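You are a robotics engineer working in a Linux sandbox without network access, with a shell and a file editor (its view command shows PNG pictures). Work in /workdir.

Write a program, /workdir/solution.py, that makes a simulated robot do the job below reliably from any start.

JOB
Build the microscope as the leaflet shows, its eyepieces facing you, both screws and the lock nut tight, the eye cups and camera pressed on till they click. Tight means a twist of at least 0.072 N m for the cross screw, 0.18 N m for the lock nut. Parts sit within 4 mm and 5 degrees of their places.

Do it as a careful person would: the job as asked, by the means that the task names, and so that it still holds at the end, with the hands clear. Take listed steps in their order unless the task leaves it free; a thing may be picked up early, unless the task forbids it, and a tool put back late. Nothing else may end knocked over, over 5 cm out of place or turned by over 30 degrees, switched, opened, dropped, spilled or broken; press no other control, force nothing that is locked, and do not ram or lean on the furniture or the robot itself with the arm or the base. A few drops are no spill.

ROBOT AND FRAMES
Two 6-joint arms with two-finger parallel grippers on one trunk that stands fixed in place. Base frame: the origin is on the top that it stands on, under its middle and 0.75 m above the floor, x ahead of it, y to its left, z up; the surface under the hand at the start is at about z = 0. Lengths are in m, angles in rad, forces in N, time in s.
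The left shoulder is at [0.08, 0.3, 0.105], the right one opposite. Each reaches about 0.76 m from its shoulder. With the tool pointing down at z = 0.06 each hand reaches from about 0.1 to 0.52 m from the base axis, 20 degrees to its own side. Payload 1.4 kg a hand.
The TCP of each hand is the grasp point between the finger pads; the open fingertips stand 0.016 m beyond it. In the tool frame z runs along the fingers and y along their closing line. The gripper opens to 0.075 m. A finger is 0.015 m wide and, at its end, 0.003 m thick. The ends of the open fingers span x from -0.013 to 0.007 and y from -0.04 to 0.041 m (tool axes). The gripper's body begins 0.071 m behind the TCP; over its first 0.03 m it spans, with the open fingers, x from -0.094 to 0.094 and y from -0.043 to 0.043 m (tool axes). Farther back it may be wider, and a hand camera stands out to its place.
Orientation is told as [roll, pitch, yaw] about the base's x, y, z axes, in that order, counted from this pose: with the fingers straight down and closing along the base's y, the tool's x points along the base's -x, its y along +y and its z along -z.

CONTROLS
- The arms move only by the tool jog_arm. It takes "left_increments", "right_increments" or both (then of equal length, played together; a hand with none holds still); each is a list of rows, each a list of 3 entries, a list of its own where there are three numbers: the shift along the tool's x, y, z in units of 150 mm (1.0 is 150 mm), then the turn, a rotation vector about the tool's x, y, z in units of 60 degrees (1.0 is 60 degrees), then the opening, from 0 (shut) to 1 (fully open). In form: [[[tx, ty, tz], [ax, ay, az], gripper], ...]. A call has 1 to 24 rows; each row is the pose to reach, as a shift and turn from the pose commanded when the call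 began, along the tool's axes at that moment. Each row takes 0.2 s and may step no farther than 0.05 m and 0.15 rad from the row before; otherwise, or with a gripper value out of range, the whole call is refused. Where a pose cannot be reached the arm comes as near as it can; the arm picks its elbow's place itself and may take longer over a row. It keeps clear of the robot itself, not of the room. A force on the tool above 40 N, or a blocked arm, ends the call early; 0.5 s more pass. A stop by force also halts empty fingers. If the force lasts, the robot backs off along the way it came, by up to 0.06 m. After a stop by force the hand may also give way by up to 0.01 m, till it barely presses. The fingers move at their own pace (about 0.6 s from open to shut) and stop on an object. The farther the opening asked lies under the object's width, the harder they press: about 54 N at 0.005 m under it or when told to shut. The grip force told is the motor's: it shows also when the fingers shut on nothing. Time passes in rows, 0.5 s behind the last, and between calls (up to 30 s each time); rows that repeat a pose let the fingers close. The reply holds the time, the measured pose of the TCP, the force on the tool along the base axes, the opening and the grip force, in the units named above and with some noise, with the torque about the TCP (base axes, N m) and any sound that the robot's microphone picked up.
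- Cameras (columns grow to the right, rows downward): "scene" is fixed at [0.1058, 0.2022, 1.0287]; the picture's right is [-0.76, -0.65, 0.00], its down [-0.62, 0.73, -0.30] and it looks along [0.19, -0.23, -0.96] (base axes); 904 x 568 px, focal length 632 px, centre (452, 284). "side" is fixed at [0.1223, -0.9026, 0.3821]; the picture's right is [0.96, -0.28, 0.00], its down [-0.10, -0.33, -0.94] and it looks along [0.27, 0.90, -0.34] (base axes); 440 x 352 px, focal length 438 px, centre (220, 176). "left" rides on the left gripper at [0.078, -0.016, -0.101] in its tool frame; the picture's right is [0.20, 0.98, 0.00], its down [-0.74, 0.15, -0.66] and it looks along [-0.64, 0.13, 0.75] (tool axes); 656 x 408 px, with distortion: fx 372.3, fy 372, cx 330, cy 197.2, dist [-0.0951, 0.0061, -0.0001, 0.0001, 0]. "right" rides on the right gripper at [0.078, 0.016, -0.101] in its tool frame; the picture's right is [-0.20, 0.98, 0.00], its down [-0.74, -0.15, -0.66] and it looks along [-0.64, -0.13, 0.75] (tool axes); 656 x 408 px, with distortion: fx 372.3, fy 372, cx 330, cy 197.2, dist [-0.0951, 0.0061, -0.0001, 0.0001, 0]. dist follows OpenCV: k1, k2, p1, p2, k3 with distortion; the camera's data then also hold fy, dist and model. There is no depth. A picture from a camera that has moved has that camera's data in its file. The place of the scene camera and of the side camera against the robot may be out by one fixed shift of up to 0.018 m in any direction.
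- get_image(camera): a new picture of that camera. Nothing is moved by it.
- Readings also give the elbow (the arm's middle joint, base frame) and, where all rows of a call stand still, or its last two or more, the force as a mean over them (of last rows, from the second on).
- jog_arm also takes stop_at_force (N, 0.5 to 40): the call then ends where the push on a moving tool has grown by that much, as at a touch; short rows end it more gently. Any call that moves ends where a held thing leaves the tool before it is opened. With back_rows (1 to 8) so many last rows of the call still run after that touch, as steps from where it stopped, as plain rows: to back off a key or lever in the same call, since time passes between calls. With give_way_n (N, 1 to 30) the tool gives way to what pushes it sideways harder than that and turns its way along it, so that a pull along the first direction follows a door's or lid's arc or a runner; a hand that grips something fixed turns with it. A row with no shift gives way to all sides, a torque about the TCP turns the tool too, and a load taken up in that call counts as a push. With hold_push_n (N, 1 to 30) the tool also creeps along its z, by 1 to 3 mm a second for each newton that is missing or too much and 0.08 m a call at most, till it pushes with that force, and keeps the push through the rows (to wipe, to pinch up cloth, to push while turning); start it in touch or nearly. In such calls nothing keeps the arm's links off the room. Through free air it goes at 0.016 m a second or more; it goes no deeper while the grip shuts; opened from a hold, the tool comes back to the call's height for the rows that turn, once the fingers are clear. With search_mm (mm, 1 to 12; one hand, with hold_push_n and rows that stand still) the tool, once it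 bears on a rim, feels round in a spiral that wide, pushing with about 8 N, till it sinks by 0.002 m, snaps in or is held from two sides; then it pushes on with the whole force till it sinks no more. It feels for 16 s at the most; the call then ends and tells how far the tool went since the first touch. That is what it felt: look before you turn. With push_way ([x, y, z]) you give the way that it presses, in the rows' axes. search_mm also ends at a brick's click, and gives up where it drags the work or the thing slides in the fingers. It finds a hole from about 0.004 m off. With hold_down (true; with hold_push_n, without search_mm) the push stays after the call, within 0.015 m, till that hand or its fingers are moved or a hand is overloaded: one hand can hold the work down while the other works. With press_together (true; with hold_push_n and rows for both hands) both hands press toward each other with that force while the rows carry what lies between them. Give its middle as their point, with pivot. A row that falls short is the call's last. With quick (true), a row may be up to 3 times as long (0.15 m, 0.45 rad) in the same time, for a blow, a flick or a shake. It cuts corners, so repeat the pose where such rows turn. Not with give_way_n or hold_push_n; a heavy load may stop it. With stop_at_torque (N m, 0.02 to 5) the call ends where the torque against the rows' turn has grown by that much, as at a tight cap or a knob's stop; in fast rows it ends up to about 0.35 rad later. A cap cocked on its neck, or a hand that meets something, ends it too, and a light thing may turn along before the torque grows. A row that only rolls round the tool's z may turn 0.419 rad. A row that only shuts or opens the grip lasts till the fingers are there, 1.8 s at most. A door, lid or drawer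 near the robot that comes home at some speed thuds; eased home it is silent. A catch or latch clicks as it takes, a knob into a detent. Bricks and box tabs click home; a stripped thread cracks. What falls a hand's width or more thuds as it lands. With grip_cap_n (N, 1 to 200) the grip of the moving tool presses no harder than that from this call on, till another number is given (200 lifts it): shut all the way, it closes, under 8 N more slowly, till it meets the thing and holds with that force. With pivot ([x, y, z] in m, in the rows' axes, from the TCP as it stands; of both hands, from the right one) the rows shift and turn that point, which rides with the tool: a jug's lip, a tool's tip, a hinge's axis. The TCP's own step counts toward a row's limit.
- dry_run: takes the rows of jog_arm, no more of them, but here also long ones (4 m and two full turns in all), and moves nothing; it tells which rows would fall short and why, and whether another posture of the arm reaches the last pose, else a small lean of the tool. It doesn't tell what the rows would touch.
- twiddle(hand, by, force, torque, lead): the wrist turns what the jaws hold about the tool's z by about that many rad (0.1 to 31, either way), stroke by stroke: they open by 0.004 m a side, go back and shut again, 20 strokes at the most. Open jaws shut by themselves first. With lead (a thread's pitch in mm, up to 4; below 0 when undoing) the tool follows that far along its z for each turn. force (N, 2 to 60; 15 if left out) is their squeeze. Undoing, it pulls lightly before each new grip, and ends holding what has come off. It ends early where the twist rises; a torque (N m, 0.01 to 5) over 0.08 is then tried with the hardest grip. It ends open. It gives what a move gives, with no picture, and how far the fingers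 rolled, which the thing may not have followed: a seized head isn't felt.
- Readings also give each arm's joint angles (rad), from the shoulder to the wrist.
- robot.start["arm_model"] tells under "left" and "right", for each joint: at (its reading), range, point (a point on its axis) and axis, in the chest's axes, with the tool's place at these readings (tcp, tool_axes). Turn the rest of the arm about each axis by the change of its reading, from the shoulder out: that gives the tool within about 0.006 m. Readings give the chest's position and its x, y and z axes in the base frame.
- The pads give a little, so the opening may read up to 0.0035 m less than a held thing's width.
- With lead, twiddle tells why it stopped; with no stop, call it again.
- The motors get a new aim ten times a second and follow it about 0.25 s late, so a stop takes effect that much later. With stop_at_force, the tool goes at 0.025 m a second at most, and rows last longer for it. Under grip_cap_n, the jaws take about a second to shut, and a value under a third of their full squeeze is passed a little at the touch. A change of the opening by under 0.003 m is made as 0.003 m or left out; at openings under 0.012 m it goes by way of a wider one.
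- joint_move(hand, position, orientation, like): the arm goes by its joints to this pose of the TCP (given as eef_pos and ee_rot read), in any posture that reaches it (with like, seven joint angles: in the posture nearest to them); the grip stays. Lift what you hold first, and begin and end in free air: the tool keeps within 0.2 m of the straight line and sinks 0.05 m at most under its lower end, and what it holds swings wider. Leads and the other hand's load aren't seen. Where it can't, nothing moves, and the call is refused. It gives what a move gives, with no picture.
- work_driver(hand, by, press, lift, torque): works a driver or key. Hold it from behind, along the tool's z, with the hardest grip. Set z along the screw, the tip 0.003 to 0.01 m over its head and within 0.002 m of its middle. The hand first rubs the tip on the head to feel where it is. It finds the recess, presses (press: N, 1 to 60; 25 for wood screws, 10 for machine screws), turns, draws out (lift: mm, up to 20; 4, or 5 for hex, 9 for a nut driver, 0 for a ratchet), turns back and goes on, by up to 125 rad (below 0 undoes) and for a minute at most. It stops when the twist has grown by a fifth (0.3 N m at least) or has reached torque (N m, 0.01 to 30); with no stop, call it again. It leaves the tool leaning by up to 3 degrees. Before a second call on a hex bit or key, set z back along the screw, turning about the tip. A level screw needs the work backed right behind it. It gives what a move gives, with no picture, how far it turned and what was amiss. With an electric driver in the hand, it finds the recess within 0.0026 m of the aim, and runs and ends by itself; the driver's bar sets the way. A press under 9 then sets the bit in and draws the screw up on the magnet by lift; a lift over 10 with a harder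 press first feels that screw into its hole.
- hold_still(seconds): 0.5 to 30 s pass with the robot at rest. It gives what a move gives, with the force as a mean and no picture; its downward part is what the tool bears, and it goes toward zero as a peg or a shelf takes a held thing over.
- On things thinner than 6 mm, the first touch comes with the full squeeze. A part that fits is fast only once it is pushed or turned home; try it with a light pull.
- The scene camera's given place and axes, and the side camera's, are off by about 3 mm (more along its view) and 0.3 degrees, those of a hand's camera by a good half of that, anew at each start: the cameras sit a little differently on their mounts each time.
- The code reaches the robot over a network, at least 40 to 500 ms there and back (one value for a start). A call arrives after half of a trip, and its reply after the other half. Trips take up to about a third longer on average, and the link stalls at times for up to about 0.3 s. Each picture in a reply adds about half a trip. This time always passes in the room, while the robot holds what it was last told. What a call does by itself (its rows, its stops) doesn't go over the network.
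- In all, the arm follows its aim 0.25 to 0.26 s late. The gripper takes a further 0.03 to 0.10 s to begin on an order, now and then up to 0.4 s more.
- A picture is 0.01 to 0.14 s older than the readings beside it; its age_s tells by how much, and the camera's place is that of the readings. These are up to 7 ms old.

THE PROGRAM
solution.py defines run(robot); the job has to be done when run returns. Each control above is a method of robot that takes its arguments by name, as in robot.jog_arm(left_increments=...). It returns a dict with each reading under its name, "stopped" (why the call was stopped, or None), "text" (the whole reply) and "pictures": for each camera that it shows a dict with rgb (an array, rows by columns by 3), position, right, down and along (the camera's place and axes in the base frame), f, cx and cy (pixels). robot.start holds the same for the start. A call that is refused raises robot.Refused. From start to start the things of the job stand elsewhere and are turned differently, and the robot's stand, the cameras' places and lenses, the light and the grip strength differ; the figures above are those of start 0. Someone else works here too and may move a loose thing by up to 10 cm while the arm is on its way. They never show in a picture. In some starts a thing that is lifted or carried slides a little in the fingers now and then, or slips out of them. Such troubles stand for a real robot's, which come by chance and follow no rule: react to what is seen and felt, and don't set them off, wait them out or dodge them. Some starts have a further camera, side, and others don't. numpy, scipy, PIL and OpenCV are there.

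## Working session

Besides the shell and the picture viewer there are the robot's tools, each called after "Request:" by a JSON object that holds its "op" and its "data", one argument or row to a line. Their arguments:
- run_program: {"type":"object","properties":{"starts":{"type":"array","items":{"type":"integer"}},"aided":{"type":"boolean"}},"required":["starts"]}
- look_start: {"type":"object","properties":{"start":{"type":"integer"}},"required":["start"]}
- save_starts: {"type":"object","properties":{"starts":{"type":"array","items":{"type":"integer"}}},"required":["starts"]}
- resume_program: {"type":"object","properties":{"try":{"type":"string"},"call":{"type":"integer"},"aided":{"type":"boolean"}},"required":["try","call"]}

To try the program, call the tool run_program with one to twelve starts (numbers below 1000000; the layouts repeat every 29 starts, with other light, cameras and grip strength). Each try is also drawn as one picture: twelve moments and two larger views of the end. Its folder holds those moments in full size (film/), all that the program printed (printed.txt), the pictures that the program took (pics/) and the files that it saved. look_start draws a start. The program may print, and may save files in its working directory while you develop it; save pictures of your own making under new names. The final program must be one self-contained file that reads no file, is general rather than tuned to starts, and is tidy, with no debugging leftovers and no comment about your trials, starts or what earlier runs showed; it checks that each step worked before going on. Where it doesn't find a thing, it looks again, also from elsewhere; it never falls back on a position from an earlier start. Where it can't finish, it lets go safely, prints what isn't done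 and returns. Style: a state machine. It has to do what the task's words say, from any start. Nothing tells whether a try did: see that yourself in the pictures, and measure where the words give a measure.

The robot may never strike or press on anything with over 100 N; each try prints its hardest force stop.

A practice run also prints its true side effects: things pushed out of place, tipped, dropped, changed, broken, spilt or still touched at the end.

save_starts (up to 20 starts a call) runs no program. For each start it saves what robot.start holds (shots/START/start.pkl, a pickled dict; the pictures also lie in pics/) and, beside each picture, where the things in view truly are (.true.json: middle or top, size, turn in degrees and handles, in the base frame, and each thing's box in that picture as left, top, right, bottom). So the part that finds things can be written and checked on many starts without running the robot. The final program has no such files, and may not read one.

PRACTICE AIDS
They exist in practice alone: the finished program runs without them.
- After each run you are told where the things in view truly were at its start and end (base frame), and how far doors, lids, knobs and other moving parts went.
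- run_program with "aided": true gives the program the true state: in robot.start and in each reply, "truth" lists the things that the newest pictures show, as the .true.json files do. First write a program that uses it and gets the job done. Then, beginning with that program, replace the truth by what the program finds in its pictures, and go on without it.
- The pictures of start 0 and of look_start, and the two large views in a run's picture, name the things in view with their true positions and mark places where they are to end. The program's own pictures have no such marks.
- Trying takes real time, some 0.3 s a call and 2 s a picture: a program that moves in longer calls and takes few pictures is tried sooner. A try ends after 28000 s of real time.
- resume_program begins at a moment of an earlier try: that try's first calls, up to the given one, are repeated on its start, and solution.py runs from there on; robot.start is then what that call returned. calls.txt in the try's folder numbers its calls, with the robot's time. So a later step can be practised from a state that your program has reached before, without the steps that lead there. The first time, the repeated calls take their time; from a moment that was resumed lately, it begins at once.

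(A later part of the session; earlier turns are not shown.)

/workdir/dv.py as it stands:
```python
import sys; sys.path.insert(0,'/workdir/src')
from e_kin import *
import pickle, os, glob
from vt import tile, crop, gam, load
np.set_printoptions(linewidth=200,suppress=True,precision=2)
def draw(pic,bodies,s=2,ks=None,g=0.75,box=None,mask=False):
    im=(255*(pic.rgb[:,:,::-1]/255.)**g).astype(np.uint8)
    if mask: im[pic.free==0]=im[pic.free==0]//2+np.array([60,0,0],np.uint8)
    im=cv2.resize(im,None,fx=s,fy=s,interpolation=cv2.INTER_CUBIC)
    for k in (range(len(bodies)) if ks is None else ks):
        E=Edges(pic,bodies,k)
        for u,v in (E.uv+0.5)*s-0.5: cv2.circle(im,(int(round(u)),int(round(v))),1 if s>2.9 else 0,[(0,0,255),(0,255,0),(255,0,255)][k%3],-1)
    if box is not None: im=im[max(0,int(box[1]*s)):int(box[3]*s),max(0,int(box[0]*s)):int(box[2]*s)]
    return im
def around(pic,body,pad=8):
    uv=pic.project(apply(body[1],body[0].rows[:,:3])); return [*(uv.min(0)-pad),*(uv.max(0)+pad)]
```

```bash
cd /workdir; for s in 1 4 11 6 9 27; do echo "== $s"; grep -h "DROP\|FOUND\|CHECKED\|UPRIGHT\|NOWAY\|TROUBLE\|Error" runs/071_start$s/log.txt | cut -c1-170 | head -40; tail -3 runs/071_start$s/printed.txt | cut -c1-200; done
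```

```text
== 1
38 DROP eyepiece [0.37 -0.252 0.0495] [-0.902 -0.183 0.391]
43 FOUND eyepiece True [0.357 -0.244 0.0139] [1 -9.31e-09 -1.47e-06] 1.624 [([0.214, -0.631, 0.022], -93.0, 0), ([0.351, -0.243, 0.014], 55.0, 90)]
45 CHECKED eyepiece True [1 -1.56e-08 -2.4e-06] [([0.214, -0.631, 0.022], -93.0, 0), ([0.351, -0.243, 0.014], 55.0, 90)]
68 UPRIGHT eyepiece [0.347 -0.189 0.0223] [([0.214, -0.631, 0.022], -93.0, 0), ([0.34, -0.187, 0.022], 127.0, 0)]
79 DROP lock nut [0.359 -0.0695 0.0795] [-0.787 0.595 0.162]
87 FOUND lock nut True [0.301 -0.131 0.0161] [1 6.37e-08 7e-06] 1.917 []
89 CHECKED lock nut True [1 1.9e-07 7.53e-06] []
142 UPRIGHT lock nut [0.286 -0.0413 0.00849] []
154 DROP camera tube [0.234 -0.424 0.0729] [0.222 0.897 0.381]
280 FOUND camera tube True [0.122 -0.355 0.015] [1 4.27e-09 1.52e-05] 1.691 [([0.116, -0.353, 0.015], -26.0, 90)]
281 CHECKED camera tube True [1 2.46e-08 2.97e-05] [([0.116, -0.353, 0.015], -26.0, 90)]
281 NOWAY
296 DROP camera [0.288 -0.521 0.0842] [-0.953 -0.157 0.258]
303 FOUND camera True [0.325 -0.513 0.0203] [1 2.56e-06 -3.31e-06] 1.664 []
305 CHECKED camera True [5.1e-06 1 -8.52e-06] []
308 TROUBLE the camera has moved
318 TROUBLE the camera is not in its place
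345 TROUBLE the camera has moved
349 TROUBLE the camera has moved
352 TROUBLE the camera has moved
355 TROUBLE the camera has moved
368 DROP short spacer [0.414 -0.00509 0.085] [-0.884 0.391 0.255]
376 FOUND short spacer True [0.424 0.00186 0.01] [-3.09e-06 -2.22e-06 1] 1.76 [([0.418, 0.002, 0.01], 98.0, 0)]
379 CHECKED short spacer True [-9.53e-07 -6.52e-06 1] [([0.418, 0.002, 0.01], 98.0, 0)]
381 UPRIGHT short spacer [0.424 0.00189 0.01] [([0.418, 0.002, 0.01], 98.0, 0)]
393 DROP eye cup [0.414 -0.605 0.067] [-0.703 -0.239 0.669]
397 FOUND eye cup True [0.439 -0.553 0.017] [1 -3.45e-09 -1.39e-06] 1.759 []
399 CHECKED eye cup True [1 2.08e-08 9.14e-07] []
422 TROUBLE the camera is not in its place
== 4
40 DROP eyepiece [0.369 -0.23 0.0559] [-0.784 -0.559 0.271]
45 FOUND eyepiece True [0.368 -0.203 0.0139] [1 -1.81e-08 -3.91e-06] 1.515 [([0.218, -0.065, 0.022], 22.0, 0), ([0.376, -0.2, 0.014], 24.0, 90)]
47 CHECKED eyepiece True [1 4.64e-08 -1.06e-06] [([0.218, -0.065, 0.022], 22.0, 0), ([0.376, -0.2, 0.014], 24.0, 90)]
72 UPRIGHT eyepiece [0.0561 -0.12 0.0223] [([0.218, -0.065, 0.022], 22.0, 0), ([0.064, -0.119, 0.022], -44.0, 0)]
89 DROP noq lock nut
110 DROP camera tube [0.344 -0.26 0.056] [-0.457 0.838 0.297]
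117 FOUND camera tube True [0.449 -0.363 0.015] [1 -5.34e-10 -5.43e-07] 1.661 [([0.459, -0.359, 0.015], 144.0, 90)]
119 CHECKED camera tube True [1 -2.02e-08 8.09e-07] [([0.459, -0.359, 0.015], 144.0, 90)]
121 TROUBLE the binocular head is not in its place
147 UPRIGHT camera tube [0.315 -0.246 0.0205] [([0.324, -0.242, 0.021], 79.0, 0)]
151 TROUBLE2 the camera has moved
165 DROP short spacer [0.28 0.0827 0.0852] [0.937 -0.329 0.115]
170 FOUND short spacer True [0.245 0.0475 0.01] [-1.4e-06 6.78e-07 1] 1.585 [([0.251, 0.05, 0.01], -82.0, 0)]
174 CHECKED short spacer True [-9.01e-06 -1.41e-05 1] [([0.251, 0.05, 0.01], -82.0, 0)]
176 UPRIGHT short spacer [0.245 0.0473 0.01] [([0.251, 0.05, 0.01], -82.0, 0)]
189 DROP eye cup [0.421 -0.329 0.0584] [-0.81 -0.0316 0.586]
193 FOUND eye cup True [0.421 -0.317 0.008] [-4.55e-06 4.61e-06 1] 1.643 []
195 CHECKED eye cup True [-1.18e-05 -1.64e-05 1] []
197 UPRIGHT eye cup [0.421 -0.317 0.00802] []
== 11
164 DROP eyepiece [0.194 -0.524 0.0534] [-0.939 -0.339 0.0552]
168 FOUND eyepiece True [0.172 -0.508 0.0139] [1 -3.1e-09 -1.63e-06] 1.836 [([0.156, -0.639, 0.022], 72.0, 0), ([0.169, -0.511, 0.014], -113.0, 90)]
170 CHECKED eyepiece True [1 -2.88e-08 4.46e-07] [([0.156, -0.639, 0.022], 72.0, 0), ([0.169, -0.511, 0.014], -113.0, 90)]
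193 UPRIGHT eyepiece [0.19 -0.46 0.0223] [([0.156, -0.639, 0.022], 72.0, 0), ([0.187, -0.462, 0.022], 50.0, 0)]
206 DROP lock nut [0.15 -0.0425 0.0805] [0.376 0.91 0.173]
211 FOUND lock nut True [0.155 -0.0802 0.0161] [1 -1.81e-08 -9.57e-06] 1.858 []
213 CHECKED lock nut True [1 -3.68e-08 -3.81e-06] []
261 UPRIGHT lock nut [0.134 -0.0956 0.00851] []
273 DROP camera tube [0.306 -0.538 0.0698] [-0.88 -0.342 0.33]
280 FOUND camera tube True [0.378 -0.496 0.015] [1 -3.17e-10 -2.24e-08] 1.795 [([0.374, -0.498, 0.015], -60.0, 90)]
283 CHECKED camera tube True [1 -1.24e-08 -1.46e-07] [([0.374, -0.498, 0.015], -60.0, 90)]
304 TROUBLE the camera tube has moved
329 UPRIGHT camera tube [0.286 -0.237 0.0205] [([0.282, -0.24, 0.021], 154.0, 0)]
344 DROP camera [0.113 -0.571 0.0804] [-0.857 -0.497 0.141]
349 FOUND camera True [0.0747 -0.547 0.0203] [4.15e-07 1 -4.22e-06] 1.448 []
351 CHECKED camera True [5.21e-06 1 1.45e-06] []
376 UPRIGHT camera [0.0607 -0.501 0.0223] []
391 DROP short spacer [0.463 -0.0611 0.0822] [0.285 0.914 0.288]
396 FOUND short spacer True [0.429 -0.0742 0.016] [-1.56e-06 1 -1.55e-05] 1.313 [([0.425, -0.08, 0.016], 57.0, 90)]
398 CHECKED short spacer True [2.15e-05 1 -2.08e-05] [([0.425, -0.08, 0.016], 57.0, 90)]
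444 TROUBLE the short spacer does not come down on the table
455 UPRIGHT short spacer [0.191 0.0866 0.01] [([0.188, 0.083, 0.01], 150.0, 0)]
470 DROP eye cup [0.237 -0.43 0.0466] [-0.741 0.343 0.578]
475 FOUND eye cup True [0.247 -0.442 0.008] [1.63e-06 2.9e-06 -1] 1.56 []
477 CHECKED eye cup True [3.51e-06 -3.6e-06 1] []
479 UPRIGHT eye cup [0.247 -0.442 0.008] []
== 6
83 DROP zoom barrel [0.282 0.104 0.0719] [-0.872 0.373 0.316]
89 FOUND zoom barrel True [0.334 0.0665 0.0293] [1 -6.78e-10 -1.74e-05] 1.836 [([0.33, 0.062, 0.029], -132.0, 90)]
91 CHECKED zoom barrel True [1 8.25e-08 -2.58e-05] [([0.33, 0.062, 0.029], -132.0, 90)]
115 UPRIGHT zoom barrel [0.301 -0.202 0.0509] [([0.296, -0.208, 0.051], -155.0, 0)]
129 DROP column [0.403 -0.166 0.0808] [-0.749 0.271 0.605]
146 FOUND column True [0.479 -0.28 0.0261] [0.982 -2.96e-06 -0.187] 1.52 [([0.478, -0.3, 0.055], 117.0, 82)]
148 CHECKED column True [6.67e-06 0.998 -0.0628] [([0.478, -0.3, 0.055], 117.0, 82)]
153 TROUBLE the column has moved
168 TROUBLE the hand does not come to the binocular head
171 TROUBLE the binocular head has moved
180 TROUBLE the hand does not come to the binocular head
189 TROUBLE the hand does not come to the binocular head
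201 TROUBLE the hand does not come to the binocular head
214 DROP binocular head [0.133 -0.00758 0.0905] [0.271 -0.752 0.601]
218 FOUND binocular head True [0.132 -0.0572 0.0431] [9.42e-07 -1 -3.03e-05] 1.603 [([0.127, -0.062, 0.043], -126.0, 90)]
220 CHECKED binocular head True [-2.65e-05 -1 -4.54e-05] [([0.127, -0.062, 0.043], -126.0, 90)]
239 TROUBLE the right arm does not reach
281 DROP focus arm [0.0713 -0.111 0.133] [0.0235 0.757 0.653]
285 FOUND focus arm True [0.105 -0.094 0.025] [-3.75e-06 -6.8e-06 1] 1.679 [([0.101, -0.099, 0.025], 113.0, 0)]
287 CHECKED focus arm True [-1.49e-05 -2.18e-05 1] [([0.101, -0.099, 0.025], 113.0, 0)]
289 UPRIGHT focus arm [0.105 -0.094 0.025] [([0.101, -0.099, 0.025], 113.0, 0)]
309 DROP long spacer [0.317 0.102 0.0804] [-0.747 0.434 0.503]
313 FOUND long spacer True [0.328 0.0583 0.018] [1 3.74e-06 -1.18e-05] 1.814 [([0.325, 0.053, 0.018], -29.0, 90)]
318 CHECKED long spacer True [1 9.85e-06 -3.28e-05] [([0.325, 0.053, 0.018], -29.0, 90)]
350 UPRIGHT long spacer [0.308 0.0794 0.035] []
362 DROP noq lock nut
== 9
39 DROP zoom barrel [0.373 -0.431 0.0554] [-0.809 -0.179 0.56]
46 FOUND zoom barrel True [0.393 -0.345 0.0293] [1 1.28e-08 5.39e-06] 1.761 [([0.39, -0.348, 0.029], -11.0, 90)]
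48 CHECKED zoom barrel True [1 -4.78e-08 -7.94e-05] [([0.39, -0.348, 0.029], -11.0, 90)]
71 UPRIGHT zoom barrel [0.17 0.0337 0.0509] [([0.167, 0.031, 0.051], 20.0, 0)]
90 DROP column [0.364 0.0139 0.0783] [-0.195 -0.722 0.664]
97 FOUND column True [0.483 0.119 0.0149] [-4.9e-06 0.998 -0.0628] 1.317 [([0.48, 0.118, 0.015], 138.0, 94)]
99 CHECKED column True [-1.09e-05 0.998 -0.0627] [([0.48, 0.118, 0.015], 138.0, 94)]
146 UPRIGHT column [0.38 -0.32 0.0893] [([0.377, -0.324, 0.089], 30.0, 0)]
164 DROP binocular head [0.543 0.271 0.0453] [0.567 -0.696 0.44]
171 FOUND binocular head True [0.527 0.32 0.031] [5.72e-06 -6.45e-05 1] 1.61 [([0.523, 0.318, 0.031], 146.0, 0)]
173 CHECKED binocular head True [7.66e-06 -0.000167 1] [([0.523, 0.318, 0.031], 146.0, 0)]
175 UPRIGHT binocular head [0.527 0.32 0.031] [([0.523, 0.318, 0.031], 146.0, 0)]
193 DROP focus arm [0.501 -0.344 0.11] [0.631 0.485 0.605]
197 FOUND focus arm True [0.534 -0.337 0.025] [1.51e-06 1.84e-06 1] 1.731 [([0.53, -0.341, 0.025], 75.0, 0)]
199 CHECKED focus arm True [-1.53e-05 3.41e-06 1] [([0.53, -0.341, 0.025], 75.0, 0)]
201 UPRIGHT focus arm [0.534 -0.337 0.025] [([0.53, -0.341, 0.025], 75.0, 0)]
221 DROP long spacer [0.441 0.0171 0.0741] [-0.74 -0.62 0.262]
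225 FOUND long spacer True [0.459 0.0621 0.016] [4.69e-06 1 -4.61e-06] 1.419 [([0.457, 0.06, 0.016], -164.0, 90)]
227 CHECKED long spacer True [6.95e-06 1 1.32e-06] [([0.457, 0.06, 0.016], -164.0, 90)]
258 UPRIGHT long spacer [0.29 0.0584 0.035] [([0.286, 0.056, 0.035], -29.0, 0)]
269 DROP noq lock nut
== 27
45 DROP zoom barrel [0.436 -0.384 0.0703] [-0.598 0.653 0.464]
49 FOUND zoom barrel True [0.423 -0.48 0.0293] [1 -1.53e-08 2.05e-05] 1.482 [([0.418, -0.481, 0.029], -15.0, 90)]
51 CHECKED zoom barrel True [1 -8.09e-08 9.86e-06] [([0.418, -0.481, 0.029], -15.0, 90)]
74 UPRIGHT zoom barrel [0.456 -0.516 0.051] [([0.452, -0.517, 0.051], -14.0, 0)]
93 DROP column [0.415 -0.218 0.0834] [0.563 -0.482 0.672]
97 FOUND column True [0.493 -0.106 0.0149] [-2.22e-06 0.998 -0.0628] 1.499 [([0.49, -0.11, 0.022], -39.0, 97)]
99 CHECKED column True [-4.34e-06 0.998 -0.0629] [([0.49, -0.11, 0.022], -39.0, 97)]
103 TROUBLE the column has moved
148 UPRIGHT column [0.475 -0.128 0.0893] [([0.469, -0.13, 0.089], -90.0, 0)]
169 DROP binocular head [0.152 -0.587 0.087] [0.822 -0.4 0.406]
177 FOUND binocular head True [0.244 -0.625 0.0342] [-3.89e-06 0.903 0.429] 1.658 [([0.241, -0.626, 0.035], 88.0, 67)]
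180 CHECKED binocular head True [6.82e-05 0.903 0.429] [([0.241, -0.626, 0.035], 88.0, 67)]
231 UPRIGHT binocular head [0.223 -0.605 0.031] [([0.22, -0.607, 0.031], 90.0, 0)]
245 DROP focus arm [0.0549 -0.0784 0.131] [0.526 0.635 0.566]
252 FOUND focus arm True [0.0637 -0.0761 0.025] [6.2e-06 6.55e-06 1] 1.508 [([0.071, -0.083, 0.049], 47.0, 22)]
255 CHECKED focus arm True [6.19e-06 6.54e-06 1] [([0.071, -0.083, 0.049], 47.0, 22)]
277 DROP long spacer [0.298 -0.0508 0.0838] [-0.223 -0.897 0.382]
282 FOUND long spacer True [0.285 -0.022 0.016] [7.77e-06 1 -5.48e-07] 1.344 [([0.279, -0.025, 0.016], 17.0, 90)]
284 CHECKED long spacer True [1.22e-05 1 2.53e-05] [([0.279, -0.025, 0.016], 17.0, 90)]
308 UPRIGHT long spacer [0.245 -0.0753 0.035] [([0.24, -0.078, 0.035], -150.0, 180)]
319 DROP noq lock nut
```

```bash
cd /workdir; wc -l src/*.py; cat fixes.py; cat dev.py
```

```text
   129 src/a_geom.py
   187 src/b_shape.py
   229 src/c_parts.py
   216 src/d_picture.py
   127 src/e_kin.py
   184 src/f_belief.py
   287 src/g_world.py
   287 src/h_find.py
   141 src/h_space.py
   410 src/i_plan.py
   170 src/j_arm.py
   317 src/k_hands.py
   239 src/l_fit.py
   152 src/m_turn.py
    86 src/n_base.py
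   276 src/o_job.py
  3437 total
from dev import *
def old(x,rob):
    H,built,st=x; J=Job.__new__(Job); J.hands,J.world,J.built,J.troubles,J.errands=H,H.world,built,0,0
    built['column'].reset(H.world.base,STEPS[3].seat.copy(),loosely(COLUMN.shape,.1*MM,.05))
    J.errand=Errand.__new__(Errand); J.errand.thing=st; J.state=J.turn
    st.reset(H.world.base,STEPS[4].seat@mm(0,0,5),loosely(SCREW.shape,.2*MM,.05))
    return J
def again(J,rob):
    J.state,J.troubles,J.errands,J.robot=J.plan,0,0,rob; J.__dict__.setdefault('tries',collections.Counter()); J.__dict__.setdefault('undone',[])
def head1(J,rob):
    again(J,rob); w=J.world
    h=next(t for t in w.things if t.kind is HEAD); h.local=h.local@mm(0,-6.5,0)
    J.built['zoom barrel'].local=STEPS[11].seat.copy()
def truthlog(rob):
    l0=Hands.look
    def look(H,*a,**k):
        v=l0(H,*a,**k); s=[f"{t['name']} {t['centre']} {t['yaw']} {t['tilt']}" for t in rob.truth or [] if any(x in t['name'] for x in('cup','camera','head')) and t['centre'][2]>0.2]
        if s: note('   T',s)
        return v
    Hands.look=look
def head2(J,rob):
    head1(J,rob); truthlog(rob)
def cam1(J,rob):
    again(J,rob); truthlog(rob); J.tries.clear(); J.state=J.press
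def cupx(J,rob):
    again(J,rob); H,w=J.hands,J.world
    def st():
        cups=[t for t in w.movable() if t.kind is CUP]
        for k in range(16):
            cup=cups[k//8%2]; P=Planner(w,cup); gs=[g for g in P.grips if g.lean==10]
            opts=[s for g in gs for o in P.reaches('right',cup.T,g,UP*HOVER)[:12] for s in [P.stance('right',cup.T,g,UP*HOVER,[o])] if s]
            s=opts[w.rng.integers(len(opts))]
            try: arm=H.reach_for(cup,s)
            except Trouble as e: note('X',e); continue
            r=lambda: '%.1f/%.1f'%(arm.tool.width*1e3,arm.reply['right_grip_force'])
            a=[r()]; m=k%4
            if m==0: arm.grip(31.3*MM,200)
            if m==1: arm.grip(0.0,4)
            if m==2: arm.grip(0.0,8)
            if m==3: arm.grip(29*MM,200)
            a.append(r()); arm.play([arm.aim]*3); a.append(r())
            T=arm.tool.T; H.clasp(arm,cup,s.grip); arm.holding=0
            arm.glide([pose(UP*HOVER)@T],5*MM); a.append(r())
            v=H.look('right'); tr=[t['centre'] for t in rob.truth if 'cup' in t['name'] and norm(np.array(t['centre'][:2])-cup.T[:2,3])<.03]
            note('CUP',m,desc(s),'%.0f'%(s.opening*1e3),*a,v.quality.get(cup),tr)
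            arm.glide([T],4*MM); H.release(arm,s,None); arm.grip(s.opening,200); cup.put(shift(*cup.T[:2,3],0),1.5*MM,.1); H.withdraw(arm,s)
        for m in (31.3,29,25):
            arm.grip(FULL); arm.grip(m*MM); a=[r()]; arm.play([arm.aim]*3); note('EMPTY',m,a,r())
    J.state=st
def dropper(kinds):
  def fix(J,rob):
    again(J,rob); H,w=J.hands,J.world; rng=np.random.default_rng(int(os.getcwd().split('start')[-1]))
    def tru(k): return [(t['centre'],t['yaw'],t.get('tilt')) for t in rob.truth or [] if KN.get(t['name']) is k]
    def st():
        for k,lean in kinds:
          try:
            t=min((t for t in w.movable() if t.kind is k),key=lambda t:norm(t.T[:3,3]-EASY_PLACE)); P=Planner(w,t)
            picks=[s for s in P.all_picks]; sp=P.spots((t.T[:3,3]+EASY_PLACE)/2)
            if not picks: note('DROP nopick',k.name); continue
            s=picks[0]; H.pick(t,s); arm=H.arms[s.hand]; space=Space(w,s.hand,w.obstacles(t))
            for i in range(3000):
                T=k.laid(ry(lean*DEG*rng.uniform(.8,1.1))@rz(rng.uniform(0,6.3)),sp[rng.integers(min(len(sp),5))],rng.uniform(0,6.3)); T=shift(0,0,rng.uniform(.03,.07)-k.lowest(T))@T
                q=arm.tool.rough_joints(T@inv(t.local))
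                if joint_room(q)>.1 and min(space.gaps(q,FULL,apply(t.local,k.skin)))>.012: break
            else: note('DROP noq',k.name); H.put(s); continue
            arm.travel(q); note('DROP',k.name,t.T[:3,3],t.T[2,:3]); t.attach(None); arm.tool.load=0.; arm.grip(FULL); arm.play([arm.aim]*4)
            H.forget(t); H.find([t],t.T[:2,3]); note('FOUND',k.name,t.known,apply(t.T,k.shape.centre),t.T[2,:3],t.worth,tru(k))
            for i in range(6):
              try:
                if not t.known: break
                if i and t.T[2,2]>.99 and H.finds_in_place(t) and t.T[2,2]>.99: note('UPRIGHT',k.name,apply(t.T,k.shape.centre),tru(k)); break
                if not i: H.finds_in_place(t); note('CHECKED',k.name,t.known,t.T[2,:3],tru(k))
                if t.T[2,2]>.99: continue
                J.errand=e=rescue(w,t)
                if not e: note('NOWAY'); break
                note('errand',e.thing.kind.name,desc(e.pick),desc(e.goal),e.goal.T[2,:3])
                J.take()==J.set_down and J.set_down()
              except Trouble as x:
                note('TROUBLE',x); J.trouble=x; J.recover()
          except Trouble as x: note('TROUBLE2',x); J.trouble=x; J.recover()
        H.park_both(); J.state=None
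    J.state=st
  return fix
dropA=dropper([(EYEPIECE,80),(NUT,100),(TUBE,80),(CAMERA,90),(SHORT,90),(CUP,60)])
dropB=dropper([(BARREL,70),(COLUMN,50),(HEAD,70),(FOCUS,60),(LONG,70),(NUT,120)])
# dev harness: call counting, checkpoints, overlays, truth
import sys,os,pickle,json,time,io
sys.path[:0]=['/workdir','/workdir/src']
import importlib
MODS=sorted(f[:-3] for f in os.listdir('/workdir/src') if f.endswith('.py'))
top=importlib.import_module(MODS[-1]); globals().update({k:v for k,v in vars(top).items() if not k.startswith('__')})
import dv
from t6 import KN,truth_pose,things_of,LEAF,desc
import resource
def fmt(x):
    if isinstance(x,np.ndarray):
        if x.shape==(6,): return '[%s|%s]'%(' '.join('%.1f'%(v*1e3) for v in x[:3]),' '.join('%.1f'%(v/DEG) for v in x[3:]))
        return '['+' '.join('%.3g'%v for v in x.ravel())+']'
    return '%.4g'%x if isinstance(x,float) else str(x)
class Rob:
    def __init__(s,robot): s.r,s.n,s.start,s.Refused,s.t,s.truth=robot,0,robot.start,robot.Refused,0,None; s.log=open('log.txt','w')
    def __getattr__(s,k):
        def f(**kw):
            s.n+=1; r=getattr(s.r,k)(**kw); s.t=r.get('time_s',s.t)
            if 'truth' in r: s.truth=things_of(r['truth'])
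            ex=[l for l in r.get('text','').split('\n') if not l.startswith(('time_s','left_','right_','chest','stops so far')) and 'joints allow' not in l and (k!='get_image' or 'heard' in l or 'snap' in l)]
            if ex: s.note('   !',' / '.join(ex)[:400])
            return r
        return f
    def note(s,*a): print(s.n,*map(fmt,a),file=s.log,flush=True)
R=[None]
def _note(*a): R[0].note(*a) if R[0] else print(*map(fmt,a))
for m in MODS:
    if hasattr(sys.modules[m],'note'): sys.modules[m].note=_note; sys.modules[m].desc=desc
note=_note
NAMED={}
for k,v in list(globals().items()):
    if isinstance(v,Kind):
        NAMED[k]=v; NAMED[k+'.s']=v.shape
        for i,g in enumerate(v.grips): NAMED[f'{k}.g{i}']=g
for i,st in enumerate(STEPS): NAMED[f'st{i}']=st
IDS={id(v):k for k,v in NAMED.items()}
class Pk(pickle.Pickler):
    def persistent_id(s,o): return 'robot' if isinstance(o,Rob) else 'blanks' if type(o) is dict and isinstance(o.get('right'),Picture) else IDS.get(id(o))
class Up(pickle.Unpickler):
    def persistent_load(s,k): return R[0] if k=='robot' else World.blanks if k=='blanks' else NAMED[k]
World.blanks={h:Picture(pickle.load(open('/workdir/shots/1/start.pkl','rb'))['pictures'][h]) for h in HANDS}
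def save(obj,tag):
    os.makedirs('ck',exist_ok=True); Pk(open(f'ck/{R[0].n}.pkl','wb')).dump(obj); note('== checkpoint',tag,'t=%.0f cpu=%.0f'%(R[0].t,time.process_time()))
def restore(path):
    if R[0] is not None: R[0].n=int(os.path.basename(path)[:-4])
    return Up(open(path,'rb')).load()
import zlib
_view,_follow=World.view,World.follow
def view(w,data,name):
    if R[0] is not None:
        f=io.BytesIO(); d=dict(data); d['rgb']=cv2.imencode('.png',np.asarray(d['rgb']))[1]; Pk(f).dump((w,d,name)); os.makedirs('o',exist_ok=True)
        open(f'o/{R[0].n or name}.z','wb').write(zlib.compress(f.getvalue(),1))
    return _view(w,data,name)
def brief(v): return ' '.join(f'{t.kind.name.split()[-1][:5]}:{v.amount[t]:.0f}/{q:.2f}' for t,q in v.quality.items())
def follow(w,v,*a,**k):
    _follow(w,v,*a,**k)
    if R[0] is not None: note('  look',brief(v))
    return v
World.view,World.follow=view,follow
def rundir(r):
    import glob; r=str(r); return glob.glob(f'/workdir/runs/{int(r.split("_")[0]):03d}_start{r.split("_")[1] if "_" in r else "*"}')[0]
def replay(r,n):
    while str(n).isdigit() and int(n)>0 and not os.path.exists(f'{rundir(r)}/o/{n}.z'): n=int(n)-1
    w,d,name=Up(io.BytesIO(zlib.decompress(open(f'{rundir(r)}/o/{n}.z','rb').read()))).load(); d['rgb']=cv2.imdecode(d['rgb'],1)
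    return w,d,name
def start(robot):
    R[0]=Rob(robot); return R[0]
def from_truth(w,truth):
    for t in truth:
        k=KN.get(t['name'])
        if k is None: continue
        T=truth_pose(t,k)
        if any(x.kind is k and norm(apply(x.T,k.shape.centre)-apply(T,k.shape.centre))<0.012 for x in w.known()): continue
        x=next((x for x in w.things if x.kind is k and not x.known),None)
        if x: x.put(T,1.5*MM,1.5 if k.folds or k is SCREW else .1)
import o_job,traceback
o_job.desc=desc
UPTO=[99]; CAP=[2300]
def _ck(job):
    job.trouble=job.__dict__.get('trouble')
    save(job,'%s next=%s'%(job.step and job.step.name,job.state and job.state.__name__))
    if len(job.built)-1>=UPTO[0] or R[0].n>CAP[0]: job.state=None
o_job.checkpoint=_ck
def go(robot,resume=None,upto=99,fix=None):
    rob=start(robot); UPTO[0]=upto
    try:
        job=restore(f'/workdir/runs/{resume[0]}/ck/{resume[1]}.pkl') if resume else Job(rob)
        if fix: job=fix(job,rob) or job
        job.run()
    except Exception: note(traceback.format_exc())
Lost.__reduce__=lambda s:(Lost,(s.thing,))
Arm.holding=0.0
World.clicked=False
Thing.rise=UP*HOVER
Thing.play=np.zeros((6,6))
Tool.slack=0.0
World.refused=[]
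World.rng=np.random.default_rng(0)
if os.getcwd()=='/workdir' and os.path.exists('v/a.png'): os.remove('v/a.png')
class RR: Refused=KeyError
World.thudded=False
Grip.squared=None
Grip.pull=None
Thing.misses=0
Thing.fallen=False
```

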